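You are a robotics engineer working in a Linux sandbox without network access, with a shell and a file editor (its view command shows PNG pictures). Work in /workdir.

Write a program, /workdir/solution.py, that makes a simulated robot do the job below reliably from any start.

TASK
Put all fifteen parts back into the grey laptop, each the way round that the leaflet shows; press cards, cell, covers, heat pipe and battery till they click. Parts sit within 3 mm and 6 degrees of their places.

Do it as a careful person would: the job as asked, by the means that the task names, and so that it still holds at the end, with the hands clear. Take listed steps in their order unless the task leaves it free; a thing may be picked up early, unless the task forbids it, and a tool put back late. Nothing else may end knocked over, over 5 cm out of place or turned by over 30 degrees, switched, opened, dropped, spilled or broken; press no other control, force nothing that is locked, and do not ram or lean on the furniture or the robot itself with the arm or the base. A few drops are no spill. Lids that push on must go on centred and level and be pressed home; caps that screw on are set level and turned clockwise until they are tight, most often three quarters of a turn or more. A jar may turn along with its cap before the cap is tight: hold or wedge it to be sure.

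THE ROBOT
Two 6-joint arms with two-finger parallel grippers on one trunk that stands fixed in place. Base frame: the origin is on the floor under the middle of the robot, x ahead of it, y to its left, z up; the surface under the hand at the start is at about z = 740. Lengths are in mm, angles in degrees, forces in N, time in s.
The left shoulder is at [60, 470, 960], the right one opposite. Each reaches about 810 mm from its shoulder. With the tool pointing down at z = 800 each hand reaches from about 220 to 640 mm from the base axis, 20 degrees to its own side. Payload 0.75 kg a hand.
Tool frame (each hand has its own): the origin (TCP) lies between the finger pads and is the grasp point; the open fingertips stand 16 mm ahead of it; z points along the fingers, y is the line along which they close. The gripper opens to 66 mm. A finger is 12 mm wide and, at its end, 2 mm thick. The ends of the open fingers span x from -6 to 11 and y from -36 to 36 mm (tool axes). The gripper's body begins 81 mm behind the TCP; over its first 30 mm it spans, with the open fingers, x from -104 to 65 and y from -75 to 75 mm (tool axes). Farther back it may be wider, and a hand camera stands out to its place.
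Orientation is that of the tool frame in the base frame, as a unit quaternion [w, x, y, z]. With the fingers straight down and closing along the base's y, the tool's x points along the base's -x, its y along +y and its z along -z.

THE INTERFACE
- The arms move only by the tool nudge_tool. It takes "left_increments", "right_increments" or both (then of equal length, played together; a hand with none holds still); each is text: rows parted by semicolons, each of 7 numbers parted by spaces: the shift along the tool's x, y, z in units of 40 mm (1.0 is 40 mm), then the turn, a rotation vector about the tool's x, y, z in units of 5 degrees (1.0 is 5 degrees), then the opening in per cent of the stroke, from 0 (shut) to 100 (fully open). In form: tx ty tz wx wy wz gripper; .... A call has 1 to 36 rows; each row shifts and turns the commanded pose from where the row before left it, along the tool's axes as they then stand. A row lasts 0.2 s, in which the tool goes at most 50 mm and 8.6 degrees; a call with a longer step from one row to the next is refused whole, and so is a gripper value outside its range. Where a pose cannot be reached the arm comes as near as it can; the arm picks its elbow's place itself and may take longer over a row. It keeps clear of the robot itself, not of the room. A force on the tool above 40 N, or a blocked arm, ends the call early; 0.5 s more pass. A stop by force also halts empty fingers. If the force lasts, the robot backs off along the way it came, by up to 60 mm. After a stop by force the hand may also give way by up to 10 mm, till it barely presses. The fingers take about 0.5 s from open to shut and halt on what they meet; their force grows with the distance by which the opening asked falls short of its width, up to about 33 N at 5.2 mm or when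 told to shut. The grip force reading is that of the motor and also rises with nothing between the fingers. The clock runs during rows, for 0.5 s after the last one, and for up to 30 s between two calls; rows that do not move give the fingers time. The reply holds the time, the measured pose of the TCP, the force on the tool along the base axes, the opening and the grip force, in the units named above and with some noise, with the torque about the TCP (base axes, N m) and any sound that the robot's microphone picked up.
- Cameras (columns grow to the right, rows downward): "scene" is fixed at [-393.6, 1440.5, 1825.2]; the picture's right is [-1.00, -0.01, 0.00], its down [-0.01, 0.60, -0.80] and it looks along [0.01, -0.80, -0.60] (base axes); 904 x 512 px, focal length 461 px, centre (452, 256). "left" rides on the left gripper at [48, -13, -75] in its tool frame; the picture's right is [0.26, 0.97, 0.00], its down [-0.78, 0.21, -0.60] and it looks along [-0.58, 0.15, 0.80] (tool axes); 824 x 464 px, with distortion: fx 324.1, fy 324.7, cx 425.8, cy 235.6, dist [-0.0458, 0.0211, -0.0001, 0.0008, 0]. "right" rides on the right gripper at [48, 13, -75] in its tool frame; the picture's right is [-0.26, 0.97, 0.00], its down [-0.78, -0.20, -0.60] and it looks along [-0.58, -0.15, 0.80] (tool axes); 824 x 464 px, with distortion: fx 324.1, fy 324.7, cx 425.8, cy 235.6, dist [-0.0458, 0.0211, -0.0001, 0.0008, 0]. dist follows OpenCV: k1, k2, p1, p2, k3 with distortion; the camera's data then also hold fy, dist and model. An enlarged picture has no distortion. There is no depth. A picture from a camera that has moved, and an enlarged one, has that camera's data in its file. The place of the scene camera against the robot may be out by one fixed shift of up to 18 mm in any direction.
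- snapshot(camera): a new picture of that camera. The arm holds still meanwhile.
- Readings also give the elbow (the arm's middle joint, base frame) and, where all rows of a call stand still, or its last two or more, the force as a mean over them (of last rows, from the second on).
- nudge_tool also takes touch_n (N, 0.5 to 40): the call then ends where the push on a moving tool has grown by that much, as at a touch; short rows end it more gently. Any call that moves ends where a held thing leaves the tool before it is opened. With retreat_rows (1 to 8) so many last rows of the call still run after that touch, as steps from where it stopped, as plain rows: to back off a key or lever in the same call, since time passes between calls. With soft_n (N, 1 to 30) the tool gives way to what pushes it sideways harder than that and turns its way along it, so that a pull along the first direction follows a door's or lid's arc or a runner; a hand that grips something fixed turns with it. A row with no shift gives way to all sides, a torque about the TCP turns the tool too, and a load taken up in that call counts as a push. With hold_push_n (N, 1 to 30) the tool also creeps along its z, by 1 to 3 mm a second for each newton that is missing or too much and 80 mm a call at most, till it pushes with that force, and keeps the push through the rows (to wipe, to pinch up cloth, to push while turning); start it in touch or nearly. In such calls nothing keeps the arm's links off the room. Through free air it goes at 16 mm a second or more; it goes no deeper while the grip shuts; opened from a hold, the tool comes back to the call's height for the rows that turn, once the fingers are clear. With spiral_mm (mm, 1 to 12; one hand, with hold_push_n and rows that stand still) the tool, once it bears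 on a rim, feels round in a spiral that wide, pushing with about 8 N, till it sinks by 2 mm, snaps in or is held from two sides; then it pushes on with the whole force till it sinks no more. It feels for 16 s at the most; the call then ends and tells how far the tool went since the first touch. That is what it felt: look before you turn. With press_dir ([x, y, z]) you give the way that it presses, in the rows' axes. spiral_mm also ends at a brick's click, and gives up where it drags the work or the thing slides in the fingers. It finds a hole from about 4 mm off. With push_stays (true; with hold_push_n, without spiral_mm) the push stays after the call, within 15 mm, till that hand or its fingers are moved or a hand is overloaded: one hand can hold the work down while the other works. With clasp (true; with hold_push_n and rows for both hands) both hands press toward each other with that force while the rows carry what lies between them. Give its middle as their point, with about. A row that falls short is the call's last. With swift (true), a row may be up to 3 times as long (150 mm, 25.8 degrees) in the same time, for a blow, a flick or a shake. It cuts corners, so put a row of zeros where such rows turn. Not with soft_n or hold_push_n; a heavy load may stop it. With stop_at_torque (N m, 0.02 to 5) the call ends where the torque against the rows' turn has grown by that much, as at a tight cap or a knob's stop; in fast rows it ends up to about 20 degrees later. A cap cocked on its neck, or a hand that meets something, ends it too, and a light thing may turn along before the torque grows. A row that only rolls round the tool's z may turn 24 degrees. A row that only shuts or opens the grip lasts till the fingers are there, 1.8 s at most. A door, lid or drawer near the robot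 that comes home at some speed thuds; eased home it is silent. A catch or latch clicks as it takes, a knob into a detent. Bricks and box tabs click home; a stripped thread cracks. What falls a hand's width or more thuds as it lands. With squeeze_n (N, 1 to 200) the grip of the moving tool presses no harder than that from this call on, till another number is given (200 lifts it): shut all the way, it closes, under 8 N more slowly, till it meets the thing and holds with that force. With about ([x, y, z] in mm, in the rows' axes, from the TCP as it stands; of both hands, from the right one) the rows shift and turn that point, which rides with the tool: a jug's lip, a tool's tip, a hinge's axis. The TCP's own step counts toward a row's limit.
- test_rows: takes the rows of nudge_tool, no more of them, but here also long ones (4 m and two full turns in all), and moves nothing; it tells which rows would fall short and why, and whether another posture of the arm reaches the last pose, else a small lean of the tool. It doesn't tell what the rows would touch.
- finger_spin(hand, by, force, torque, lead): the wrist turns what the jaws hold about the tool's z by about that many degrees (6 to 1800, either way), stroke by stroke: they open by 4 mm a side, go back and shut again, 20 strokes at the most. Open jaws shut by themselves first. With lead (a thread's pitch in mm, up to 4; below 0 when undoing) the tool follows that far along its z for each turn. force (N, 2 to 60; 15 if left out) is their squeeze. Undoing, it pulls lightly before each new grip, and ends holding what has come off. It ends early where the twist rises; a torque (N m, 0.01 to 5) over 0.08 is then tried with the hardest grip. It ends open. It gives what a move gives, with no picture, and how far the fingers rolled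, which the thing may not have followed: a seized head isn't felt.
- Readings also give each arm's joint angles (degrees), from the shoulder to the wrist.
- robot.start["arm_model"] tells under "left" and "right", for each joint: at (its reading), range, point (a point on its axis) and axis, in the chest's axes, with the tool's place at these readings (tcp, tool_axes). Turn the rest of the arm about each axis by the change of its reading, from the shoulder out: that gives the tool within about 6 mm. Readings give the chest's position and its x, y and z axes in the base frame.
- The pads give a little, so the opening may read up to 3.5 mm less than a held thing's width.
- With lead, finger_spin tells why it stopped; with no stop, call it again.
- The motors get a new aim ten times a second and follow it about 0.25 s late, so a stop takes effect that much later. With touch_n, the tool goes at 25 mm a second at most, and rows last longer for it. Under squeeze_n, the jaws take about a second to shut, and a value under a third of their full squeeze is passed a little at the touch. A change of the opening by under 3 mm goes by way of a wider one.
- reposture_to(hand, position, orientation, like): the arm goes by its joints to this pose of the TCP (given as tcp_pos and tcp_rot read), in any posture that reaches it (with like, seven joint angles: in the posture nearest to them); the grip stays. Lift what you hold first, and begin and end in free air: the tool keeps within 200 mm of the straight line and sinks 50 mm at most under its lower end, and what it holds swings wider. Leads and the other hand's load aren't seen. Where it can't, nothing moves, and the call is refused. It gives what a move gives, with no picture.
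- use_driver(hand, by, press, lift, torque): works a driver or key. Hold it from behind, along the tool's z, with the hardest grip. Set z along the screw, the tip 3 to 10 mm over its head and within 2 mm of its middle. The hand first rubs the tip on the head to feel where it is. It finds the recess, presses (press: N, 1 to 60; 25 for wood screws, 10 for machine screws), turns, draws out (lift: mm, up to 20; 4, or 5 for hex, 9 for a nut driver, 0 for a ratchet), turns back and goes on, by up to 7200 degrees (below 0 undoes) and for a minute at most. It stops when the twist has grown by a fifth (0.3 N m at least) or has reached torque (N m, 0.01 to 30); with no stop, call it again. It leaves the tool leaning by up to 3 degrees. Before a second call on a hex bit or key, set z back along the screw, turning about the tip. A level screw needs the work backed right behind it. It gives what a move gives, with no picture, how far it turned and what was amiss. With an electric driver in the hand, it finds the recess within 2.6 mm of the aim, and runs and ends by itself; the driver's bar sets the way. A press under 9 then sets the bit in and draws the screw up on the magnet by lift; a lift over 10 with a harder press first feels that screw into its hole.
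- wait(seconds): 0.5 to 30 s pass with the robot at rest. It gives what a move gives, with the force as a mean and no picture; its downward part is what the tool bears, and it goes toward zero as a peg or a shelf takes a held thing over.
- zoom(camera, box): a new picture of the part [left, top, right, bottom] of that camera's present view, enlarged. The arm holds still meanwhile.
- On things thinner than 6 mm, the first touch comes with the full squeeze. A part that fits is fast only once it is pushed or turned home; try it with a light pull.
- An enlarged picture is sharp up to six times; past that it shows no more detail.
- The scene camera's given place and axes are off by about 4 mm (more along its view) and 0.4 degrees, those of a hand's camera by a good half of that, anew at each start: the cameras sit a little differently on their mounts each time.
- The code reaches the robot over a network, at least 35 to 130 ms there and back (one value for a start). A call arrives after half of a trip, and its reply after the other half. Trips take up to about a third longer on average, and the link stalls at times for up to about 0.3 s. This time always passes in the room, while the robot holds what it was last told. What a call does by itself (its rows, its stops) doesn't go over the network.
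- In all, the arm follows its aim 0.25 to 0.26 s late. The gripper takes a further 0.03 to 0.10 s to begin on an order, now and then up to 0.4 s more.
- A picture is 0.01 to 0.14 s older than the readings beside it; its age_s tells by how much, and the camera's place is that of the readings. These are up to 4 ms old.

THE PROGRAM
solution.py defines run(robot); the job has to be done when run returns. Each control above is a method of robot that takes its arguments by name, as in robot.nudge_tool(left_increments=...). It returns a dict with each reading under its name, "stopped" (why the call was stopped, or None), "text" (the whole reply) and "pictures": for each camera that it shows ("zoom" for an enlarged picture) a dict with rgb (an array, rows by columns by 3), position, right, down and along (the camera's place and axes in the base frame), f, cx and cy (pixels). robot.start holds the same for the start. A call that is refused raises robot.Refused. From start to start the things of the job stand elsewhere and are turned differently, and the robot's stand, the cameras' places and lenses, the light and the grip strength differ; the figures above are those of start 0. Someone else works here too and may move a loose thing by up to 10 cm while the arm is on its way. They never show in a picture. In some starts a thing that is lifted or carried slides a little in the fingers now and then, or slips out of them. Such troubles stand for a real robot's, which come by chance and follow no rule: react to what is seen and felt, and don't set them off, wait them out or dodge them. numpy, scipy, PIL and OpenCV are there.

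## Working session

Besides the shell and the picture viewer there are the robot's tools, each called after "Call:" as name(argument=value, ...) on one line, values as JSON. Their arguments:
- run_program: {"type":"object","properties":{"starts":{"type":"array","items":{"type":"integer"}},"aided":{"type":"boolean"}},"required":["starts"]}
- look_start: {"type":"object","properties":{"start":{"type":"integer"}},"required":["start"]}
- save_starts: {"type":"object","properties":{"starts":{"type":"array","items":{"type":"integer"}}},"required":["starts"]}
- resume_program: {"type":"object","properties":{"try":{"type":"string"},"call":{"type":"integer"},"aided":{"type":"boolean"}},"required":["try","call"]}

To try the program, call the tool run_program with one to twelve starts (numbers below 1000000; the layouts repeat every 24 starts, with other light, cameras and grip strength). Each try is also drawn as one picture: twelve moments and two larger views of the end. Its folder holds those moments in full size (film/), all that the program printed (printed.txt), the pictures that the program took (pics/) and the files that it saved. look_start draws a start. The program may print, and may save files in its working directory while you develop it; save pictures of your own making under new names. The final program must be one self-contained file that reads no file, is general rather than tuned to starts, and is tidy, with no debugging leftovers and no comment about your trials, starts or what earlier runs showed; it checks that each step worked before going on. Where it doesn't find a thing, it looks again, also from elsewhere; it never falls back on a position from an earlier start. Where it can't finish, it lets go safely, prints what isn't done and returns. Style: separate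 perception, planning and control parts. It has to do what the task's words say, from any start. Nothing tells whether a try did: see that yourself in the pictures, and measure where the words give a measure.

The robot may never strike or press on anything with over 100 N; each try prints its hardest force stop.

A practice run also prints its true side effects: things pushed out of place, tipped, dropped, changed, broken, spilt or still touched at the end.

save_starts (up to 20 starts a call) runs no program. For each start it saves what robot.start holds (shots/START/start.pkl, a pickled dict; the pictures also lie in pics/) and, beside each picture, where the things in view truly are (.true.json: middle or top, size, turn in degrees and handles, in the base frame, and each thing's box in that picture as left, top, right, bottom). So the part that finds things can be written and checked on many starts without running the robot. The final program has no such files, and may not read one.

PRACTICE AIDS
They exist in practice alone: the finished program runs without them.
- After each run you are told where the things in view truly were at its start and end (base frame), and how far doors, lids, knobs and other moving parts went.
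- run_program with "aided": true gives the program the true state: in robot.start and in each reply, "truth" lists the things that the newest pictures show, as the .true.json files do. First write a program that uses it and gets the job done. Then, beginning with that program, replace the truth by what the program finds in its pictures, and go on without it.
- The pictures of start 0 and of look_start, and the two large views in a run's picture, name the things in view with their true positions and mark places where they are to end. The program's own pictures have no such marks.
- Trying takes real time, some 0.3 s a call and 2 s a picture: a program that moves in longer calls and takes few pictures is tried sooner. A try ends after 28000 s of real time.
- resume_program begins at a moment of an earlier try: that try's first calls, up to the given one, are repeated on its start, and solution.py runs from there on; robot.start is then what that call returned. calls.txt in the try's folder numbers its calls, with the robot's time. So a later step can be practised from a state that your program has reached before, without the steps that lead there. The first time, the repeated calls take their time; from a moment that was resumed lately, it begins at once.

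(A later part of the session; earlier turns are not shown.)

Call:
run_program(starts=[72,78,80,81,84,87,89,90,91,92,93,94])

```text
start 72: the program ran to its end; ended at 663 s after 514 calls; force stops 0; side effects: none; picture: runs/021_start72/film.png
truly, at the start (base frame, mm): laptop touchpad middle [382.0, 434.0, 754.0], turned -91.0 degrees; laptop speaker middle [297.0, 396.0, 750.0], turned 62.0 degrees; laptop speaker middle [657.0, -291.0, 745.0], turned -160.0 degrees; cooling fan middle [700.0, 305.0, 744.0], turned 60.0 degrees; cooling fan middle [536.0, -216.0, 749.0], turned -114.0 degrees; green memory module middle [373.0, -244.0, 754.0], turned -85.0 degrees; green memory module middle [378.0, -347.0, 754.0], turned -89.0 degrees; black drive card middle [462.0, 435.0, 754.0], turned -89.0 degrees; white wireless card middle [527.0, 296.0, 754.0], turned -91.0 degrees; clock cell middle [528.0, 361.0, 754.0], turned -91.0 degrees; red port board middle [533.0, -288.0, 756.0], turned -84.0 degrees; copper heat pipe middle [266.0, -1.0, 754.0], turned -86.0 degrees; blue heat spreader middle [460.0, 322.0, 754.0], turned -93.0 degrees; perforated shield middle [268.0, -264.0, 749.0], turned 80.0 degrees; slim battery middle [306.0, 293.0, 749.0], turned 164.0 degrees; pipe rest middle [272.0, -1.0, 747.0], turned -86.0 degrees
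truly, at the end (base frame, mm): laptop touchpad middle [374.0, 30.0, 751.0], turned -90.0 degrees; laptop speaker middle [372.0, 166.0, 754.0], turned 90.0 degrees; laptop speaker middle [372.0, -106.0, 754.0], turned -90.0 degrees; cooling fan middle [510.0, 150.0, 753.0], turned -90.0 degrees; cooling fan middle [510.0, -90.0, 753.0], turned -90.0 degrees; black drive card middle [428.0, 134.0, 755.0], turned -91.0 degrees; white wireless card middle [428.0, -16.0, 755.0], turned -90.0 degrees; clock cell middle [428.0, 44.0, 755.0], turned -22.0 degrees; red port board middle [434.0, -111.0, 758.0], turned -90.0 degrees; copper heat pipe middle [528.0, 30.0, 755.0], turned -90.0 degrees; blue heat spreader middle [428.0, 138.0, 760.0], turned -91.0 degrees; perforated shield middle [472.0, 30.0, 755.0], turned -90.0 degrees; slim battery middle [374.0, 30.0, 759.0], turned -90.0 degrees; wide parts board middle [416.0, 378.0, 746.0], turned -91.0 degrees; narrow parts board middle [408.0, -294.0, 746.0], turned -87.0 degrees; green touchpad middle [455.0, -830.0, 754.0], turned -87.0 degrees
663 all fifteen parts are fitted

start 78: the program ran to its end; ended at 809 s after 572 calls; force stops 1, the hardest at 40 N; side effects: none; picture: runs/021_start78/film.png
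truly, at the start (base frame, mm): laptop touchpad middle [362.0, 455.0, 754.0], turned -90.0 degrees; laptop speaker middle [628.0, 299.0, 745.0], turned -130.0 degrees; laptop speaker middle [588.0, -140.0, 745.0], turned -41.0 degrees; cooling fan middle [379.0, 299.0, 749.0], turned 101.0 degrees; cooling fan middle [483.0, -179.0, 749.0], turned 105.0 degrees; green memory module middle [344.0, -230.0, 754.0], turned -86.0 degrees; green memory module middle [348.0, -334.0, 754.0], turned -90.0 degrees; black drive card middle [442.0, 457.0, 754.0], turned -88.0 degrees; white wireless card middle [508.0, 319.0, 754.0], turned -90.0 degrees; clock cell middle [509.0, 384.0, 754.0], turned -90.0 degrees; red port board middle [503.0, -275.0, 756.0], turned -85.0 degrees; copper heat pipe middle [263.0, 45.0, 754.0], turned -91.0 degrees; blue heat spreader middle [441.0, 344.0, 754.0], turned -92.0 degrees; perforated shield middle [369.0, -429.0, 747.0], turned -16.0 degrees; slim battery middle [255.0, 354.0, 749.0], turned 96.0 degrees; touchpad bracket middle [365.0, -780.0, 756.0], turned -92.0 degrees
truly, at the end (base frame, mm): laptop touchpad middle [382.0, 127.0, 751.0], turned -89.0 degrees; laptop speaker middle [378.0, 263.0, 754.0], turned 91.0 degrees; laptop speaker middle [383.0, -9.0, 754.0], turned -89.0 degrees; cooling fan middle [516.0, 249.0, 753.0], turned -89.0 degrees; cooling fan middle [520.0, 9.0, 753.0], turned -89.0 degrees; black drive card middle [434.0, 232.0, 755.0], turned -89.0 degrees; white wireless card middle [437.0, 82.0, 755.0], turned -88.0 degrees; clock cell middle [436.0, 142.0, 755.0], turned 75.0 degrees; red port board middle [445.0, -13.0, 758.0], turned -89.0 degrees; copper heat pipe middle [536.0, 129.0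, 755.0], turned -89.0 degrees; blue heat spreader middle [434.0, 236.0, 760.0], turned -89.0 degrees; perforated shield middle [480.0, 128.0, 755.0], turned -89.0 degrees; slim battery middle [382.0, 127.0, 759.0], turned -89.0 degrees; wide parts board middle [394.0, 416.0, 746.0], turned -89.0 degrees; touchpad bracket middle [365.0, -780.0, 756.0], turned -92.0 degrees; green touchpad middle [455.0, -780.0, 754.0], turned -87.0 degrees
288 memory module: stopped in row 17 (right hand): the force on the tool passed its limit at 40 N (the readings ar
292 memory module: the laptop is not where it should be
295 memory module: the laptop is not where it should be
295 putting the memory module back
371 memory module: the fingers missed the memory module
809 all fifteen parts are fitted

start 80: the program ran to its end; ended at 713 s after 487 calls; force stops 0; side effects: none; picture: runs/021_start80/film.png
truly, at the start (base frame, mm): laptop touchpad middle [436.0, 409.0, 754.0], turned -88.0 degrees; laptop speaker middle [686.0, 184.0, 745.0], turned -88.0 degrees; laptop speaker middle [401.0, -493.0, 745.0], turned -73.0 degrees; cooling fan middle [311.0, 217.0, 748.0], turned 106.0 degrees; cooling fan middle [476.0, -248.0, 749.0], turned 88.0 degrees; green memory module middle [417.0, -287.0, 754.0], turned -89.0 degrees; green memory module middle [415.0, -391.0, 754.0], turned -93.0 degrees; black drive card middle [515.0, 416.0, 754.0], turned -86.0 degrees; white wireless card middle [588.0, 280.0, 754.0], turned -88.0 degrees; clock cell middle [585.0, 345.0, 754.0], turned -88.0 degrees; red port board middle [573.0, -341.0, 756.0], turned -88.0 degrees; copper heat pipe middle [312.0, -64.0, 754.0], turned -84.0 degrees; blue heat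 spreader middle [520.0, 303.0, 754.0], turned -90.0 degrees; perforated shield middle [307.0, -311.0, 749.0], turned -114.0 degrees; slim battery middle [330.0, 429.0, 749.0], turned 79.0 degrees; pipe rest middle [318.0, -63.0, 747.0], turned -84.0 degrees
truly, at the end (base frame, mm): laptop touchpad middle [425.0, -20.0, 751.0], turned -90.0 degrees; laptop speaker middle [423.0, 116.0, 754.0], turned -90.0 degrees; laptop speaker middle [423.0, -156.0, 754.0], turned -90.0 degrees; cooling fan middle [561.0, 100.0, 753.0], turned -90.0 degrees; cooling fan middle [561.0, -140.0, 753.0], turned -90.0 degrees; black drive card middle [479.0, 84.0, 755.0], turned -90.0 degrees; white wireless card middle [479.0, -66.0, 755.0], turned -90.0 degrees; clock cell middle [479.0, -6.0, 755.0], turned -87.0 degrees; red port board middle [485.0, -161.0, 758.0], turned -90.0 degrees; copper heat pipe middle [579.0, -20.0, 755.0], turned -91.0 degrees; blue heat spreader middle [479.0, 88.0, 760.0], turned -90.0 degrees; perforated shield middle [523.0, -20.0, 755.0], turned 90.0 degrees; slim battery middle [425.0, -20.0, 759.0], turned -90.0 degrees; wide parts board middle [473.0, 356.0, 746.0], turned -88.0 degrees; narrow parts board middle [448.0, -339.0, 746.0], turned -91.0 degrees; folded blue t-shirt middle [475.0, 793.0, 769.0], turned -89.0 degrees
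166 touchpad: stopped in row 4 (left hand): the held thing left the tool; the commanded pose is now the measured o
259 fan: stopped in row 27 (right hand): the held thing left the tool; the commanded pose is now the measured one
713 all fifteen parts are fitted

start 81: the program ran to its end; ended at 763 s after 490 calls; force stops 0; side effects: none; picture: runs/021_start81/film.png
truly, at the start (base frame, mm): laptop touchpad middle [396.0, 358.0, 754.0], turned -91.0 degrees; laptop speaker middle [656.0, 218.0, 745.0], turned -112.0 degrees; laptop speaker middle [673.0, -429.0, 748.0], turned -113.0 degrees; cooling fan middle [539.0, 362.0, 749.0], turned 143.0 degrees; cooling fan middle [521.0, -419.0, 749.0], turned -73.0 degrees; green memory module middle [470.0, -303.0, 754.0], turned -96.0 degrees; green memory module middle [455.0, -406.0, 754.0], turned -100.0 degrees; black drive card middle [476.0, 360.0, 754.0], turned -89.0 degrees; white wireless card middle [541.0, 221.0, 754.0], turned -91.0 degrees; clock cell middle [542.0, 286.0, 754.0], turned -91.0 degrees; red port board middle [617.0, -377.0, 756.0], turned -95.0 degrees; copper heat pipe middle [302.0, 0.0, 754.0], turned -85.0 degrees; blue heat spreader middle [474.0, 247.0, 754.0], turned -93.0 degrees; perforated shield middle [330.0, -422.0, 747.0], turned -77.0 degrees; slim battery middle [310.0, 304.0, 749.0], turned -91.0 degrees; pipe rest middle [307.0, 0.0, 747.0], turned -85.0 degrees
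truly, at the end (base frame, mm): laptop touchpad middle [426.0, -20.0, 751.0], turned -90.0 degrees; laptop speaker middle [423.0, 116.0, 754.0], turned -90.0 degrees; laptop speaker middle [423.0, -156.0, 754.0], turned 89.0 degrees; cooling fan middle [561.0, 100.0, 753.0], turned -90.0 degrees; cooling fan middle [562.0, -140.0, 753.0], turned -90.0 degrees; black drive card middle [480.0, 84.0, 755.0], turned -90.0 degrees; white wireless card middle [480.0, -66.0, 755.0], turned -90.0 degrees; clock cell middle [480.0, -6.0, 755.0], turned 156.0 degrees; red port board middle [486.0, -161.0, 758.0], turned -90.0 degrees; copper heat pipe middle [580.0, -20.0, 755.0], turned -91.0 degrees; blue heat spreader middle [480.0, 88.0, 760.0], turned -90.0 degrees; perforated shield middle [524.0, -20.0, 755.0], turned 90.0 degrees; slim battery middle [426.0, -20.0, 759.0], turned -90.0 degrees; narrow parts board middle [494.0, -359.0, 746.0], turned -98.0 degrees; folded blue t-shirt middle [475.0, 793.0, 769.0], turned -89.0 degrees; folded grey t-shirt middle [471.0, 783.0, 749.0], turned -91.0 degrees
763 all fifteen parts are fitted

start 84: the program ran to its end; ended at 766 s after 551 calls; force stops 0; side effects: none; picture: runs/021_start84/film.png
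truly, at the start (base frame, mm): laptop touchpad middle [415.0, 460.0, 754.0], turned -90.0 degrees; laptop speaker middle [597.0, 521.0, 750.0], turned -47.0 degrees; laptop speaker middle [581.0, -211.0, 750.0], turned -65.0 degrees; cooling fan middle [714.0, 381.0, 744.0], turned -100.0 degrees; cooling fan middle [501.0, -407.0, 747.0], turned -90.0 degrees; green memory module middle [496.0, -221.0, 754.0], turned -92.0 degrees; green memory module middle [489.0, -325.0, 754.0], turned -96.0 degrees; black drive card middle [495.0, 463.0, 754.0], turned -88.0 degrees; white wireless card middle [562.0, 325.0, 754.0], turned -90.0 degrees; clock cell middle [562.0, 390.0, 754.0], turned -90.0 degrees; red port board middle [649.0, -284.0, 756.0], turned -91.0 degrees; copper heat pipe middle [320.0, 101.0, 754.0], turned -91.0 degrees; blue heat spreader middle [495.0, 350.0, 754.0], turned -92.0 degrees; perforated shield middle [410.0, -211.0, 749.0], turned 77.0 degrees; slim battery middle [309.0, 466.0, 749.0], turned 84.0 degrees; pipe rest middle [326.0, 101.0, 747.0], turned -91.0 degrees
truly, at the end (base frame, mm): laptop touchpad middle [426.0, 80.0, 751.0], turned -90.0 degrees; laptop speaker middle [424.0, 215.0, 754.0], turned 90.0 degrees; laptop speaker middle [424.0, -56.0, 754.0], turned -90.0 degrees; cooling fan middle [562.0, 200.0, 753.0], turned -89.0 degrees; cooling fan middle [562.0, -40.0, 753.0], turned -90.0 degrees; black drive card middle [480.0, 184.0, 755.0], turned -90.0 degrees; white wireless card middle [480.0, 34.0, 755.0], turned -91.0 degrees; clock cell middle [480.0, 94.0, 755.0], turned 78.0 degrees; red port board middle [486.0, -61.0, 758.0], turned -90.0 degrees; copper heat pipe middle [580.0, 80.0, 755.0],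 turned -90.0 degrees; blue heat spreader middle [480.0, 188.0, 760.0], turned -90.0 degrees; perforated shield middle [524.0, 80.0, 755.0], turned -90.0 degrees; slim battery middle [426.0, 80.0, 759.0], turned -90.0 degrees; wide parts board middle [450.0, 405.0, 746.0], turned -90.0 degrees; touchpad bracket middle [415.0, -780.0, 756.0], turned -92.0 degrees; parts board middle [460.0, -780.0, 746.0], turned -90.0 degrees
766 all fifteen parts are fitted

start 87: the program ran to its end; ended at 762 s after 533 calls; force stops 0; side effects: none; picture: runs/021_start87/film.png
truly, at the start (base frame, mm): laptop touchpad middle [415.0, 460.0, 754.0], turned -90.0 degrees; laptop speaker middle [679.0, 346.0, 745.0], turned 78.0 degrees; laptop speaker middle [287.0, -264.0, 748.0], turned -143.0 degrees; cooling fan middle [399.0, 306.0, 749.0], turned -19.0 degrees; cooling fan middle [562.0, -165.0, 749.0], turned -124.0 degrees; green memory module middle [422.0, -227.0, 754.0], turned -77.0 degrees; green memory module middle [442.0, -328.0, 754.0], turned -81.0 degrees; black drive card middle [495.0, 463.0, 754.0], turned -88.0 degrees; white wireless card middle [562.0, 325.0, 754.0], turned -90.0 degrees; clock cell middle [562.0, 390.0, 754.0], turned -90.0 degrees; red port board middle [586.0, -247.0, 756.0], turned -76.0 degrees; copper heat pipe middle [314.0, 94.0, 754.0], turned -88.0 degrees; blue heat spreader middle [495.0, 350.0, 754.0], turned -92.0 degrees; perforated shield middle [586.0, -348.0, 749.0], turned 156.0 degrees; slim battery middle [282.0, 457.0, 748.0], turned -87.0 degrees; pipe rest middle [320.0, 94.0, 747.0], turned -88.0 degrees
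truly, at the end (base frame, mm): laptop touchpad middle [424.0, 80.0, 751.0], turned -90.0 degrees; laptop speaker middle [423.0, 216.0, 754.0], turned -90.0 degrees; laptop speaker middle [423.0, -57.0, 754.0], turned 90.0 degrees; cooling fan middle [560.0, 200.0, 753.0], turned -90.0 degrees; cooling fan middle [561.0, -40.0, 753.0], turned -90.0 degrees; black drive card middle [479.0, 184.0, 755.0], turned -90.0 degrees; white wireless card middle [479.0, 34.0, 755.0], turned -91.0 degrees; clock cell middle [479.0, 94.0, 755.0], turned 78.0 degrees; red port board middle [485.0, -61.0, 758.0], turned -90.0 degrees; copper heat pipe middle [579.0, 80.0, 755.0], turned -90.0 degrees; blue heat spreader middle [479.0, 188.0, 760.0], turned -90.0 degrees; perforated shield middle [523.0, 80.0, 755.0], turned -90.0 degrees; slim battery middle [425.0, 80.0, 759.0], turned -90.0 degrees; wide parts board middle [450.0, 405.0, 746.0], turned -90.0 degrees; touchpad bracket middle [415.0, -780.0, 756.0], turned -92.0 degrees; parts board middle [460.0, -780.0, 746.0], turned -90.0 degrees
762 all fifteen parts are fitted

start 89: the program ran to its end; ended at 778 s after 519 calls; force stops 0; side effects: none; picture: runs/021_start89/film.png
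truly, at the start (base frame, mm): laptop touchpad middle [409.0, 300.0, 754.0], turned -93.0 degrees; laptop speaker middle [551.0, 422.0, 745.0], turned 158.0 degrees; laptop speaker middle [394.0, -566.0, 745.0], turned -56.0 degrees; cooling fan middle [414.0, 461.0, 744.0], turned -126.0 degrees; cooling fan middle [533.0, -512.0, 747.0], turned 12.0 degrees; green memory module middle [438.0, -320.0, 754.0], turned -91.0 degrees; green memory module middle [433.0, -424.0, 754.0], turned -95.0 degrees; black drive card middle [489.0, 299.0, 754.0], turned -91.0 degrees; clock cell middle [553.0, 223.0, 754.0], turned -93.0 degrees; red port board middle [593.0, -380.0, 756.0], turned -90.0 degrees; copper heat pipe middle [287.0, -45.0, 754.0], turned -88.0 degrees; blue heat spreader middle [484.0, 186.0, 754.0], turned -95.0 degrees; perforated shield middle [301.0, -300.0, 747.0], turned -101.0 degrees; slim battery middle [316.0, 256.0, 749.0], turned 74.0 degrees; pipe rest middle [293.0, -45.0, 747.0], turned -88.0 degrees; grey laptop middle [498.0, -70.0, 750.0], turned -90.0 degrees
truly, at the end (base frame, mm): laptop touchpad middle [425.0, -70.0, 751.0], turned -90.0 degrees; laptop speaker middle [423.0, 66.0, 754.0], turned -90.0 degrees; laptop speaker middle [423.0, -206.0, 754.0], turned -90.0 degrees; cooling fan middle [561.0, 50.0, 753.0], turned -90.0 degrees; cooling fan middle [561.0, -190.0, 753.0], turned -90.0 degrees; black drive card middle [479.0, 34.0, 755.0], turned -90.0 degrees; clock cell middle [479.0, -56.0, 755.0], turned 160.0 degrees; red port board middle [485.0, -211.0, 758.0], turned -90.0 degrees; copper heat pipe middle [579.0, -70.0, 755.0], turned -90.0 degrees; blue heat spreader middle [479.0, 38.0, 760.0], turned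 -90.0 degrees; perforated shield middle [523.0, -70.0, 755.0], turned 90.0 degrees; slim battery middle [425.0, -70.0, 759.0], turned -90.0 degrees; folded blue t-shirt middle [475.0, 743.0, 769.0], turned -89.0 degrees; narrow parts board middle [468.0, -374.0, 746.0], turned -93.0 degrees; folded grey t-shirt middle [471.0, 733.0, 749.0], turned -91.0 degrees; wide parts board middle [442.0, 243.0, 746.0], turned -93.0 degrees
778 all fifteen parts are fitted

start 90: the program ran to its end; ended at 777 s after 548 calls; force stops 0; side effects: none; picture: runs/021_start90/film.png
truly, at the start (base frame, mm): laptop touchpad middle [367.0, 467.0, 754.0], turned -96.0 degrees; laptop speaker middle [529.0, 491.0, 750.0], turned 113.0 degrees; laptop speaker middle [498.0, -182.0, 750.0], turned 63.0 degrees; cooling fan middle [565.0, 311.0, 748.0], turned -84.0 degrees; cooling fan middle [713.0, -190.0, 744.0], turned 92.0 degrees; green memory module middle [348.0, -200.0, 754.0], turned -89.0 degrees; green memory module middle [346.0, -304.0, 754.0], turned -93.0 degrees; black drive card middle [447.0, 462.0, 754.0], turned -94.0 degrees; white wireless card middle [499.0, 317.0, 754.0], turned -96.0 degrees; clock cell middle [506.0, 382.0, 754.0], turned -96.0 degrees; red port board middle [504.0, -256.0, 756.0], turned -88.0 degrees; copper heat pipe middle [263.0, 98.0, 754.0], turned -92.0 degrees; blue heat spreader middle [435.0, 349.0, 754.0], turned -98.0 degrees; perforated shield middle [276.0, -375.0, 748.0], turned -85.0 degrees; slim battery middle [277.0, 421.0, 749.0], turned -96.0 degrees; pipe rest middle [269.0, 97.0, 747.0], turned -92.0 degrees
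truly, at the end (base frame, mm): laptop touchpad middle [375.0, 80.0, 751.0], turned -90.0 degrees; laptop speaker middle [372.0, 216.0, 754.0], turned -90.0 degrees; laptop speaker middle [372.0, -56.0, 754.0], turned -90.0 degrees; cooling fan middle [510.0, 200.0, 753.0], turned -90.0 degrees; cooling fan middle [510.0, -40.0, 753.0], turned -90.0 degrees; black drive card middle [429.0, 184.0, 755.0], turned -91.0 degrees; white wireless card middle [429.0, 34.0, 755.0], turned -91.0 degrees; clock cell middle [429.0, 94.0, 755.0], turned 85.0 degrees; red port board middle [435.0, -61.0, 758.0], turned -90.0 degrees; copper heat pipe middle [529.0, 80.0, 755.0], turned -90.0 degrees; blue heat spreader middle [429.0, 188.0, 760.0], turned -90.0 degrees; perforated shield middle [473.0, 80.0, 755.0], turned 90.0 degrees; slim battery middle [375.0, 80.0, 759.0], turned -90.0 degrees; wide parts board middle [396.0, 408.0, 746.0], turned -96.0 degrees; green touchpad middle [455.0, -780.0, 754.0], turned -87.0 degrees; touchpad bracket middle [365.0, -780.0, 756.0], turned -92.0 degrees
208 fan: stopped in row 8 (left hand): the held thing left the tool; the commanded pose is now the measured one
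778 all fifteen parts are fitted

start 91: the program ran to its end; ended at 683 s after 483 calls; force stops 0; side effects: none; picture: runs/021_start91/film.png
truly, at the start (base frame, mm): laptop touchpad middle [496.0, 466.0, 754.0], turned -101.0 degrees; laptop speaker middle [675.0, 168.0, 745.0], turned -164.0 degrees; laptop speaker middle [599.0, -167.0, 745.0], turned 89.0 degrees; cooling fan middle [474.0, 348.0, 749.0], turned -97.0 degrees; cooling fan middle [538.0, -472.0, 748.0], turned 122.0 degrees; green memory module middle [424.0, -267.0, 754.0], turned -100.0 degrees; green memory module middle [403.0, -369.0, 754.0], turned -104.0 degrees; black drive card middle [575.0, 454.0, 754.0], turned -99.0 degrees; white wireless card middle [616.0, 306.0, 754.0], turned -101.0 degrees; clock cell middle [628.0, 370.0, 754.0], turned -101.0 degrees; red port board middle [568.0, -349.0, 756.0], turned -99.0 degrees; copper heat pipe middle [307.0, 52.0, 754.0], turned -83.0 degrees; blue heat spreader middle [555.0, 343.0, 754.0], turned -103.0 degrees; perforated shield middle [322.0, -255.0, 749.0], turned -103.0 degrees; slim battery middle [402.0, 427.0, 749.0], turned -101.0 degrees; pipe rest middle [313.0, 53.0, 747.0], turned -83.0 degrees
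truly, at the end (base frame, mm): laptop touchpad middle [427.0, 30.0, 751.0], turned -90.0 degrees; laptop speaker middle [424.0, 166.0, 754.0], turned -90.0 degrees; laptop speaker middle [425.0, -107.0, 754.0], turned -90.0 degrees; cooling fan middle [562.0, 150.0, 753.0], turned -90.0 degrees; cooling fan middle [563.0, -91.0, 753.0], turned -90.0 degrees; black drive card middle [480.0, 133.0, 755.0], turned -90.0 degrees; white wireless card middle [480.0, -17.0, 755.0], turned -90.0 degrees; clock cell middle [480.0, 43.0, 755.0], turned -141.0 degrees; red port board middle [487.0, -111.0, 758.0], turned -90.0 degrees; copper heat pipe middle [580.0, 30.0, 755.0], turned -90.0 degrees; blue heat spreader middle [480.0, 137.0, 760.0], turned 90.0 degrees; perforated shield middle [524.0, 30.0, 755.0], turned 90.0 degrees; slim battery middle [426.0, 29.0, 759.0], turned -90.0 degrees; wide parts board middle [520.0, 405.0, 746.0], turned -100.0 degrees; narrow parts board middle [445.0, -324.0, 746.0], turned -102.0 degrees; touchpad bracket middle [415.0, -830.0, 756.0], turned -92.0 degrees
683 all fifteen parts are fitted

start 92: the program ran to its end; ended at 722 s after 535 calls; force stops 1, the hardest at 40 N; side effects: none; picture: runs/021_start92/film.png
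truly, at the start (base frame, mm): laptop touchpad middle [373.0, 412.0, 754.0], turned -77.0 degrees; laptop speaker middle [539.0, 493.0, 750.0], turned -90.0 degrees; laptop speaker middle [459.0, -256.0, 750.0], turned 155.0 degrees; cooling fan middle [394.0, 307.0, 749.0], turned 28.0 degrees; cooling fan middle [451.0, -458.0, 748.0], turned -179.0 degrees; green memory module middle [388.0, -284.0, 754.0], turned -88.0 degrees; green memory module middle [388.0, -388.0, 754.0], turned -92.0 degrees; black drive card middle [450.0, 433.0, 754.0], turned -75.0 degrees; white wireless card middle [546.0, 313.0, 754.0], turned -77.0 degrees; clock cell middle [532.0, 377.0, 754.0], turned -77.0 degrees; red port board middle [545.0, -338.0, 756.0], turned -87.0 degrees; copper heat pipe middle [265.0, 6.0, 754.0], turned -91.0 degrees; blue heat spreader middle [475.0, 323.0, 754.0], turned -79.0 degrees; perforated shield middle [257.0, -377.0, 748.0], turned 82.0 degrees; slim battery middle [302.0, 340.0, 749.0], turned -77.0 degrees; pipe rest middle [271.0, 6.0, 747.0], turned -91.0 degrees
truly, at the end (base frame, mm): laptop touchpad middle [375.0, 30.0, 751.0], turned -90.0 degrees; laptop speaker middle [373.0, 167.0, 754.0], turned -90.0 degrees; laptop speaker middle [373.0, -106.0, 754.0], turned 90.0 degrees; cooling fan middle [510.0, 150.0, 753.0], turned -90.0 degrees; cooling fan middle [511.0, -90.0, 753.0], turned -90.0 degrees; black drive card middle [429.0, 134.0, 755.0], turned -90.0 degrees; white wireless card middle [429.0, -16.0, 755.0], turned -90.0 degrees; clock cell middle [429.0, 44.0, 755.0], turned -2.0 degrees; red port board middle [435.0, -111.0, 758.0], turned -89.0 degrees; copper heat pipe middle [529.0, 30.0, 755.0],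 turned -90.0 degrees; blue heat spreader middle [429.0, 138.0, 760.0], turned -90.0 degrees; perforated shield middle [473.0, 30.0, 755.0], turned -90.0 degrees; slim battery middle [375.0, 30.0, 759.0], turned -90.0 degrees; wide parts board middle [419.0, 366.0, 746.0], turned -77.0 degrees; narrow parts board middle [420.0, -337.0, 746.0], turned -90.0 degrees; folded blue t-shirt middle [425.0, 843.0, 769.0], turned -89.0 degrees
22 looking round: stopped in row 4 (right hand): the force on the tool passed its limit at 40 N (the readings are
722 all fifteen parts are fitted

start 93: the program ran to its end; ended at 780 s after 592 calls; force stops 0; side effects: none; picture: runs/021_start93/film.png
truly, at the start (base frame, mm): laptop touchpad middle [434.0, 483.0, 754.0], turned -74.0 degrees; laptop speaker middle [618.0, 536.0, 750.0], turned -136.0 degrees; laptop speaker middle [497.0, -179.0, 750.0], turned 109.0 degrees; cooling fan middle [470.0, 391.0, 749.0], turned 46.0 degrees; cooling fan middle [691.0, -272.0, 744.0], turned 84.0 degrees; green memory module middle [418.0, -183.0, 754.0], turned -88.0 degrees; green memory module middle [418.0, -287.0, 754.0], turned -92.0 degrees; black drive card middle [510.0, 507.0, 754.0], turned -72.0 degrees; white wireless card middle [612.0, 393.0, 754.0], turned -74.0 degrees; clock cell middle [595.0, 455.0, 754.0], turned -74.0 degrees; red port board middle [575.0, -235.0, 756.0], turned -87.0 degrees; copper heat pipe middle [317.0, 66.0, 754.0], turned -95.0 degrees; blue heat spreader middle [541.0, 399.0, 754.0], turned -76.0 degrees; perforated shield middle [324.0, -192.0, 749.0], turned 52.0 degrees; slim battery middle [367.0, 407.0, 749.0], turned -74.0 degrees; pipe rest middle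 [323.0, 65.0, 747.0], turned -95.0 degrees
truly, at the end (base frame, mm): laptop touchpad middle [424.0, 80.0, 751.0], turned -90.0 degrees; laptop speaker middle [422.0, 216.0, 754.0], turned 90.0 degrees; laptop speaker middle [422.0, -56.0, 754.0], turned 90.0 degrees; cooling fan middle [560.0, 200.0, 753.0], turned -90.0 degrees; cooling fan middle [560.0, -40.0, 753.0], turned -90.0 degrees; black drive card middle [478.0, 184.0, 755.0], turned -90.0 degrees; white wireless card middle [478.0, 34.0, 755.0], turned -90.0 degrees; clock cell middle [478.0, 94.0, 755.0], turned -89.0 degrees; red port board middle [484.0, -61.0, 758.0], turned -89.0 degrees; copper heat pipe middle [578.0, 80.0, 755.0], turned -90.0 degrees; blue heat spreader middle [478.0, 188.0, 760.0], turned -90.0 degrees; perforated shield middle [522.0, 80.0, 755.0], turned -90.0 degrees; slim battery middle [424.0, 80.0, 759.0], turned -90.0 degrees; wide parts board middle [483.0, 439.0, 746.0], turned -74.0 degrees; touchpad bracket middle [415.0, -780.0, 756.0], turned -92.0 degrees; parts board middle [460.0, -780.0, 746.0], turned -90.0 degrees
780 all fifteen parts are fitted

start 94: the program ran to its end; ended at 1157 s after 709 calls; force stops 1, the hardest at 44 N; side effects: none; picture: runs/021_start94/film.png
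truly, at the start (base frame, mm): laptop touchpad middle [365.0, 360.0, 754.0], turned -90.0 degrees; laptop speaker middle [590.0, 272.0, 745.0], turned 1.0 degrees; laptop speaker middle [482.0, -484.0, 748.0], turned 133.0 degrees; cooling fan middle [365.0, 240.0, 749.0], turned -86.0 degrees; green memory module middle [357.0, -304.0, 754.0], turned -85.0 degrees; green memory module middle [363.0, -408.0, 754.0], turned -89.0 degrees; black drive card middle [445.0, 363.0, 754.0], turned -88.0 degrees; white wireless card middle [512.0, 225.0, 754.0], turned -90.0 degrees; clock cell middle [512.0, 290.0, 754.0], turned -90.0 degrees; copper heat pipe middle [256.0, -58.0, 754.0], turned -88.0 degrees; blue heat spreader middle [445.0, 250.0, 754.0], turned -92.0 degrees; perforated shield middle [253.0, -438.0, 749.0], turned 64.0 degrees; slim battery middle [230.0, 296.0, 748.0], turned -96.0 degrees; grey laptop middle [448.0, -20.0, 750.0], turned -90.0 degrees; pipe rest middle [262.0, -58.0, 747.0], turned -88.0 degrees; wide parts board middle [400.0, 305.0, 746.0], turned -90.0 degrees
truly, at the end (base frame, mm): laptop touchpad middle [374.0, -20.0, 751.0], turned -91.0 degrees; laptop speaker middle [373.0, 116.0, 754.0], turned 90.0 degrees; laptop speaker middle [371.0, -157.0, 754.0], turned 90.0 degrees; cooling fan middle [511.0, 99.0, 753.0], turned -90.0 degrees; cooling fan middle [509.0, -142.0, 753.0], turned -90.0 degrees; black drive card middle [429.0, 83.0, 755.0], turned -91.0 degrees; white wireless card middle [428.0, -67.0, 755.0], turned -91.0 degrees; clock cell middle [428.0, -7.0, 755.0], turned 73.0 degrees; red port board middle [433.0, -162.0, 758.0], turned -90.0 degrees; copper heat pipe middle [528.0, -22.0, 755.0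], turned -91.0 degrees; blue heat spreader middle [429.0, 87.0, 760.0], turned -91.0 degrees; perforated shield middle [472.0, -21.0, 755.0], turned -90.0 degrees; slim battery middle [239.0, 297.0, 749.0], turned -98.0 degrees; narrow parts board middle [392.0, -354.0, 746.0], turned -87.0 degrees; folded blue t-shirt middle [425.0, 793.0, 769.0], turned -89.0 degrees; folded grey t-shirt middle [421.0, 783.0, 749.0], turned -91.0 degrees
360 fan: the fan is no longer where it was
849 battery: the battery is no longer where it was
863 battery: stopped in row 6 (left hand): the force on the tool passed its limit at 44 N (the readings are from a
913 battery: the battery is no longer where it was
926 battery: row 2 (row 2: the arm would meet the robot's body; short by 4.0 mm and 1.0 degrees)
942 battery: row 2 (row 2: the arm would meet the robot's body; short by 5.0 mm and 1.0 degrees)
1012 battery: row 2 (row 2: the arm would meet the robot's body; short by 6.0 mm and 1.0 degrees)
1027 battery: row 3 (row 3: the arm would meet the robot's body; short by 3.0 mm and 0.0 degrees)
1040 battery: row 4 (row 4: the arm would meet the robot's body; short by 5.0 mm and 1.0 degrees)
1054 battery: row 4 (row 4: the arm would meet the robot's body; short by 5.0 mm and 1.0 degrees)
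1154 no battery is in sight
1157 not fitted: battery
```

```bash
cd /workdir; awk '/== bay 6/{on=1} /== bay 7/{on=0} on' runs/021_start78/notes.txt | cut -c1-175 | head -40; echo; awk '/== bay 5/{on=1} /== bay 6/{on=0} on' runs/021_start78/notes.txt | cut -c1-175 | head -34
```

```text
 411.8 #258 == bay 6 memory module state 7
 411.8 #258 PICK memory module [ 341. -340.  751.] right cost 5.8 pitch 35 spin 0 width 30 at [16.  0.  2.]
 421.8 #261     sight 84 0.99 488 [ 3.85  1.56 -0.64] [-0.33  0.11 -0.03] at [ 345.3 -338.3  750.6] tilt 0.3
 421.8 #261     sight 84 0.54 489 [ 0.05  1.55 -0.83] [ 0.07 -0.23  0.02] at [ 341.5 -338.3  750.4] tilt 0.2
 423.5 #263     sight 85 0.95 497 [ 0.13  0.21 -0.07] [-0.17  0.17 -0.03] at [ 345.5 -338.1  750.5] tilt 0.6
 424.7 #264     creep 1 [ 3.2 -0.7  0.7  0.  -0.4 -0. ] -> [-0.7 -0.2  1.3  0.4  0.4  0.5] 0.8
 425.9 #266     sight 86 0.95 483 [ 0.17  0.02 -0.04] [ 0.01 -0.08  0.01] at [ 345.6 -338.1  750.5] tilt 0.5
 425.9 #266     creep 0 [ 1.5 -0.3 -0.5 -0.  -0.1 -0. ] -> [ 1.5 -0.3 -0.5 -0.  -0.1 -0. ] 1.9
 429.0 #269     inhand 87 0.98 427 [0.29 0.27 0.74] [-2.32 -0.45 -1.19] at [ 348.4 -338.7  777.7] tilt 2.3
 429.0 #269   held gap 28.7 tip in part [[19.9, 0.2, -1.4], [11.8, -0.2, 4.4]] turn [ 1.2 -0.5  2.3]
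 434.0 #271     inhand 88 0.91 428 [-0.06 -0.14  0.06] [-0.9  -0.06  0.1 ] at [476.7  76.7 760.8] tilt 2.8
 434.0 #271     laptop 88 0.66 1015 [0.1  0.82 2.18] [-1.54  0.32 -0.  ] z 752.7
 434.0 #271   land at [39.3  28.64  3.26] 5 standoff 0.6
 435.5 #273     inhand 89 0.92 427 [-0.01  0.01 -0.05] [-0.3   0.01 -0.03] at [486.8  84.7 762.1] tilt 3.8
 435.5 #273     laptop 89 0.71 1149 [ 0.2  -0.12 -0.11] [-1.6   0.11  0.  ] z 752.6
 435.5 #273     off [-1.38  3.52  6.95] [ 0.32  0.64 -0.19]
 436.8 #274     creep 1 [-2.1 -0.5 -1.  -0.4  0.   0.2] -> [-0.4 -0.6 -1.6 -0.4 -0.3 -0.2] 0.5
 438.1 #276     inhand 90 0.92 427 [-0.01 -0.01  0.01] [-0.12  0.08  0.01] at [483.5  84.1 756. ] tilt 2.8
 438.1 #276     laptop 90 0.69 985 [0.03 0.38 0.04] [-1.7   0.17 -0.  ] z 752.7
 438.1 #276     off [-0.51 -0.15  1.03] [-0.59  0.53  0.28]
 438.1 #276   landed [-0.51 -0.15  1.03] [-0.59  0.53  0.28] 
 441.6 #279     sight 91 0.98 487 [-0.23 -1.61  1.42] [ 0.34 -0.15  0.73] at [483.5  82.  755. ] tilt 1.4
 441.6 #279     laptop 91 0.71 1544 [ 0.21 -0.79 -0.13] [-1.41  0.13  0.  ] z 752.5
 441.6 #279   LIES memory module [ 0.72 -0.34  1.37] [ 0.05 -0.11  0.94] 
 445.7 #281     creep 0 [ 1.1  0.2  0.4  0.3 -0.  -0.7] -> [ 1.1  0.2  0.4  0.3 -0.  -0.7] 1.1
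 448.3 #283     heard snap stopped None nudge_tool
 448.3 #283     lean 6 [37.17 29.55  8.86] [-10.2, -9.9, 7.9]
 449.3 #284     lean 0 [37.24 29.81  9.14] [-21.2, -26.7, 4.7]
 452.5 #287     sight 92 0.98 492 [ 0.27  0.27 -1.38] [-0.22  0.1  -0.31] at [483.8  82.3 753.7] tilt 1.6
 452.5 #287     laptop 92 0.77 2450 [ 0.27 -0.21 -0.52] [-1.16  0.19 -0.  ] z 752.0
 452.5 #287   LIES memory module [-0.56  0.16 -0.94] [-0.46  0.04 -0.14] latched
 452.5 #287 == done 6

 269.6 #157 == bay 5 memory module state 6
 269.6 #157 PICK memory module [ 339. -237.  751.] right cost 10.0 pitch 38 spin 0 width 30 at [16.  0.  2.]
 275.1 #159     sight 55 0.99 487 [ 3.55  3.41 -0.09] [-0.27  0.22 -0.04] at [ 342.2 -233.6  751.4] tilt 0.3
 275.1 #159     sight 55 0.53 487 [-0.25  3.18 -0.23] [-0.12 -0.2   0.01] at [ 338.4 -233.8  751.3] tilt 0.2
 276.9 #161     sight 56 0.98 481 [0.41 0.02 0.1 ] [-0.12  0.1  -0.04] at [ 342.6 -233.6  751.5] tilt 0.5
 278.1 #162     creep 1 [ 5.   1.8  6.2  0.1 -0.9 -0.2] -> [ 0.7  0.2  2.  -1.1 -0.7 -0.4] 1.1
 279.4 #164     sight 57 0.96 495 [ 0.19  0.04 -0.01] [-0.14  0.02 -0.04] at [ 342.8 -233.5  751.5] tilt 0.6
 280.5 #165     creep 1 [-1.2  0.1 -2.  -0.1  0.1  0.2] -> [-0.1  0.1 -0.1  0.9  0.   0.2] 0.5
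 283.5 #168     inhand 58 0.99 430 [-0.21 -0.23  0.55] [ 0.99 -0.32  0.49] at [ 345.8 -231.5  781.6] tilt 1.7
 283.5 #168   held gap 29.0 tip in part [[20.0, 0.0, -1.5], [12.0, 0.2, 4.6]] turn [-0.5  0.6 -1. ]
 287.6 #169     heard None stopped stopped in row 17 (right hand): the force on the tool passed its limit at 40 N (the readings are from after the stop); the commanded pose is
 287.6 #169 !! memory module: stopped in row 17 (right hand): the force on the tool passed its limit at 40 N (the readings are from after the stop); the commanded pose is now 
 291.7 #173     inhand 59 0.92 423 [-0.67 -0.75  1.19] [-0.7   3.86  1.44] at [466.2 105.4 759.7] tilt 6.9
 291.7 #173     laptop 59 0.42 966 [7.83 3.03 0.86] [-1.1  -0.25  0.56] z 752.7
 291.7 #173 !! memory module: the laptop is not where it should be
 295.1 #176     inhand 60 0.90 424 [-0.7  -0.77  1.06] [-0.77  3.93  1.37] at [473.5 115.3 787. ] tilt 10.1
 295.1 #176     laptop 60 0.32 1254 [ 6.39 -0.09 -0.85] [ 0.5  -0.14  0.87] z 751.0
 295.1 #176 !! memory module: the laptop is not where it should be
 295.1 #176 !! putting the memory module back
 313.9 #183   refound laptop None [ 8.99 49.85 -2.73] 1.0
 313.9 #183 PICK memory module [ 342. -234.  752.] right cost 10.0 pitch 27 spin 0 width 30 at [-23.   0.   1.]
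 326.1 #186     sight 62 0.99 489 [-4.24 -0.04 -0.58] [-0.32  0.47  0.24] at [ 337.9 -233.6  751.4] tilt 0.6
 326.1 #186     sight 62 0.53 489 [-8.13 -0.39 -0.78] [-0.24 -0.5   0.27] at [ 334.  -234.   751.2] tilt 0.6
 327.9 #188     sight 63 0.98 493 [ 0.1   0.75 -0.2 ] [-0.36  0.27  0.05] at [ 338.  -232.9  751.2] tilt 1.0
 329.1 #189     creep 1 [ 2.5  2.7  6.1  0.9 -0.1 -0.1] -> [ 1.1 -0.4  2.2 -1.  -0.4  0.2] 1.4
 330.3 #191     sight 64 0.97 493 [ 0.03 -0.18  0.21] [-0.18  0.03 -0.1 ] at [ 338.1 -233.   751.4] tilt 1.2
 331.4 #192     creep 1 [ 1.   0.7  1.4  0.2 -0.   0.3] -> [-0.7 -0.9 -0.5 -0.8  0.1  0.2] 1.6
 334.4 #195     inhand 65 0.93 434 [-0.22 -0.51  0.08] [ 0.12  0.07 -0.39] at [ 340.8 -232.7  780.3] tilt 1.1
 334.4 #195   held gap 28.8 tip in part [[-20.4, 0.1, -0.7], [-29.3, 0.1, 4.0]] turn [-0.3 -0.7  0.3]
 338.0 #197     inhand 66 0.94 433 [ 0.   -0.04  0.1 ] [ 0.06 -0.02  0.02] at [382.8  37.1 765.3] tilt 2.1
 338.0 #197     laptop 66 0.85 693 [-0.3  -0.88  3.14] [-0.5   1.02  0.  ] z 752.3
 338.0 #197   land at [ 80.  -70.    2.4] 0 standoff -2.8
 339.4 #199     inhand 67 0.92 435 [-0.   -0.01 -0.12] [-0.2   0.12  0.02] at [388.5  45.5 762.1] tilt 1.9
 339.4 #199     laptop 67 0.84 870 [-0.2  -0.   -0.09] [-0.65  1.09 -0.  ] z 752.2
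```

```bash
cd /workdir && awk '/== bay 14/{on=1} on' runs/021_start94/notes.txt | grep -v "discover.* \[\] missing" | cut -c1-185 | head -70
```

```text
 819.8 #527 == bay 14 battery state 15
 831.3 #530     sight 159 0.97 465 [ 0.23  0.6  -0.76] [5.43 0.14 0.28] at [232.3 298.2 745. ] tilt 5.4
 831.3 #530     sight 159 0.55 571 [-0.59 -1.78  0.9 ] [-0.33 -0.5   0.42] at [231.5 295.8 746.7] tilt 0.6
 836.0 #533     creep 1 [-1.5  0.6 -1.7 -0.1 -0.  -0.2] -> [-0.1  0.7  1.3 -0.1 -0.5 -0.4] 1.0
 840.0 #535   STROKE left [40.  0.  0.] went [39.09  1.96 -3.65  0.22  0.5  -0.03] [-7.6, 4.5, 5.0]
 841.6 #536 PICK battery [272. 298. 747.] left cost 0.2 pitch 21 spin 0 width 56 at [3. 0. 5.]
 848.6 #538     sight 160 0.35 664 [-35.62  24.64  -1.36] [-0.07 -0.47  0.5 ] at [236.7 322.9 745.7] tilt 0.5
 848.6 #538     sight 160 0.22 590 [ 4.69 -4.63 -0.07] [-0.22 -0.13 -0.02] at [277.  293.6 747. ] tilt 0.3
 848.6 #538 !! battery: the battery is no longer where it was
 852.0 #540   discover [161] 1 [('battery', 232, 297, -95)] missing []
 856.8 #542     sight 162 0.94 456 [0.1  1.65 0.47] [ 3.3   0.83 -0.07] at [232.1 298.5 745. ] tilt 3.4
 856.8 #542     sight 162 0.49 503 [-0.47 -1.13  1.51] [ 0.24 -1.39  0.15] at [231.5 295.8 746.1] tilt 1.4
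 860.1 #544     creep 0 [-1.1  0.   0.2 -0.1  0.3 -0.3] -> [-1.1  0.   0.2 -0.1  0.3 -0.3] 1.1
 863.2 #546     heard None stopped stopped in row 6 (left hand): the force on the tool passed its limit at 44 N (the readings are from after the stop); the commanded pose is now the mea
 863.2 #546 !! battery: stopped in row 6 (left hand): the force on the tool passed its limit at 44 N (the readings are from after the stop); the commanded pose is now the measured one
 871.1 #551   discover [163] 1 [('battery', 233, 297, -95)] missing []
 875.2 #553     sight 164 0.93 439 [0.29 1.94 1.32] [4.26 0.74 0.05] at [233.3 299.1 744.6] tilt 4.3
 875.2 #553     sight 164 0.52 524 [-0.02  0.07  1.64] [-0.84 -1.18  0.19] at [233.  297.3 744.9] tilt 1.4
 880.8 #557     creep 2 [ 4.3 -2.8  4.5 -0.6 -1.1  0.3] -> [ 0.6  0.4  0.5  0.5 -2.6 -0.9] 0.8
 887.9 #561   STROKE left [40.  0.  0.] went [43.92 -2.81  3.5   0.09 -0.72 -0.47] [10.2, -4.2, -8.4]
 889.5 #562 PICK battery [273. 299. 747.] left cost 0.2 pitch 21 spin 0 width 56 at [3. 0. 5.]
 893.6 #564     sight 165 0.74 567 [-33.11   0.12  -2.52] [ 6.71  1.69 -2.71] at [240.2 299.3 744.1] tilt 6.9
 893.6 #564     sight 165 0.62 613 [-31.09   5.29 -12.85] [ 5.62 -3.38 -2.89] at [242.2 304.4 733.8] tilt 6.6
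 897.5 #566     sight 166 0.96 482 [ 0.35 -0.34 -0.86] [6.75 1.07 0.21] at [240.6 298.9 745.2] tilt 6.8
 897.5 #566     sight 166 0.59 575 [ 0.41  0.01 -0.54] [-6.52 -0.57  0.13] at [240.6 299.3 745.6] tilt 6.5
 903.2 #570     creep 2 [ 5.  -2.4  4.7 -0.6 -1.3  0.3] -> [ 0.2  0.3  0.   0.1 -2.8 -0.5] 0.5
 907.5 #572   STROKE left [40.  0.  0.] went [35.82  2.85 -2.52  0.86  0.69 -0.85] [-7.6, 3.1, 7.0]
 909.1 #573 PICK battery [281. 299. 747.] left cost 0.1 pitch 21 spin 0 width 56 at [3. 0. 5.]
 913.0 #575     sight 167 0.44 651 [-33.17  20.45   1.58] [-0.66  1.12 -0.16] at [247.4 319.4 748.8] tilt 1.3
 913.0 #575     sight 167 0.36 576 [25.35 16.23  5.6 ] [-8.3   1.25  0.04] at [305.9 315.1 752.8] tilt 8.4
 913.0 #575 !! battery: the battery is no longer where it was
 916.3 #577   discover [168] 1 [('battery', 242, 297, -98)] missing []
 920.2 #579     sight 169 0.95 493 [ 0.32  1.68 -0.1 ] [7.04 1.32 0.06] at [242.2 299.1 745.4] tilt 7.2
 920.2 #579     sight 169 0.59 577 [ 0.66 -2.74  3.9 ] [-7.45 -1.61 -0.01] at [242.6 294.7 749.4] tilt 7.6
 925.0 #582     creep 1 [ 1.3  0.6 -1.6  0.1 -0.1  0.5] -> [ 0.5 -0.6  1.2 -0.6  0.1 -0.1] 1.0
 926.0 #583 !! battery: row 2 (row 2: the arm would meet the robot's body; short by 4.0 mm and 1.0 degrees)
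 933.3 #588   discover [170] 1 [('battery', 242, 297, -98)] missing []
 937.0 #590     sight 171 0.95 478 [0.57 1.93 1.59] [7.1  1.33 0.1 ] at [242.2 299.3 745.4] tilt 7.2
 937.0 #590     sight 171 0.58 582 [0.65 2.34 1.77] [-6.61 -0.94  0.12] at [242.3 299.7 745.6] tilt 6.7
 940.7 #592     creep 0 [-0.2  0.6 -0.3 -0.1 -0.3  0.1] -> [-0.2  0.6 -0.3 -0.1 -0.3  0.1] 0.7
 941.7 #593 !! battery: row 2 (row 2: the arm would meet the robot's body; short by 5.0 mm and 1.0 degrees)
 946.5 #596 == FAILED 14
 950.3 #598     sight 172 0.95 325 [-0.38 -0.63 -0.24] [0.1  0.   0.27] at [376.6 118.3 748.4] tilt 0.4
 950.3 #598     laptop 172 0.79 805 [-0.08 -0.07 -0.3 ] [ 0.86 -0.18  0.  ] z 751.0
 950.3 #598   LIES speaker [ 0.4 -0.   1.2] [-0.49  0.17  0.14] 
 957.9 #601     sight 173 0.97 325 [0.7  1.55 0.27] [ 0.28 -0.07 -0.05] at [ 377.  -154.7  748.3] tilt 1.2
 957.9 #601     laptop 173 0.79 580 [ 1.36  1.16 -2.07] [-0.05 -1.29  0.  ] z 749.0
 957.9 #601   LIES speaker [ 0.04  0.29 -1.48] [1.21 1.04 0.32] 
 957.9 #601 == bay 14 battery state 16
1003.7 #624   discover [183] 1 [('battery', 242, 299, -98)] missing []
1007.5 #626     sight 184 0.94 475 [-0.21 -0.06 -2.04] [7.06 1.23 0.51] at [242.3 298.8 745.4] tilt 7.2
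1007.5 #626     sight 184 0.57 581 [-0.14  0.34 -1.84] [-6.58 -0.81  0.53] at [242.4 299.3 745.5] tilt 6.6
1011.3 #628     creep 0 [ 0.9 -1.  -0.8 -0.1 -0.2  0.3] -> [ 0.9 -1.  -0.8 -0.1 -0.2  0.3] 1.4
1012.4 #629 !! battery: row 2 (row 2: the arm would meet the robot's body; short by 6.0 mm and 1.0 degrees)
1019.4 #634   discover [185] 1 [('battery', 241, 298, -98)] missing []
1023.0 #636     sight 186 0.95 492 [0.83 1.26 1.81] [7.13 1.23 0.03] at [242.3 299.  745.6] tilt 7.2
1023.0 #636     sight 186 0.59 577 [ 1.15 -3.21  5.64] [-7.56 -1.58 -0.03] at [242.6 294.5 749.5] tilt 7.7
1026.9 #638 !! battery: row 3 (row 3: the arm would meet the robot's body; short by 3.0 mm and 0.0 degrees)
1034.6 #643   discover [187] 1 [('battery', 242, 297, -98)] missing []
1038.1 #645     sight 188 0.95 493 [0.57 1.6  3.55] [ 7.09  1.23 -0.03] at [242.1 299.  745.4] tilt 7.2
1038.1 #645     sight 188 0.57 588 [0.66 2.06 3.72] [-6.59 -0.82 -0.01] at [242.2 299.4 745.6] tilt 6.6
1040.3 #646 !! battery: row 4 (row 4: the arm would meet the robot's body; short by 5.0 mm and 1.0 degrees)
1048.1 #651   discover [189] 1 [('battery', 242, 298, -98)] missing []
1051.7 #653     sight 190 0.93 482 [0.53 1.09 1.31] [7.03 1.25 0.13] at [242.1 298.8 745.3] tilt 7.1
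1051.7 #653     sight 190 0.58 570 [ 0.91 -3.27  5.51] [-7.48 -1.45  0.05] at [242.5 294.5 749.5] tilt 7.6
1053.7 #654 !! battery: row 4 (row 4: the arm would meet the robot's body; short by 5.0 mm and 1.0 degrees)
1154.0 #708 !! no battery is in sight
1154.0 #708 == FAILED 14
1157.2 #709 !! not fitted: battery
1157.2 #709 cpu 243 views 216
```

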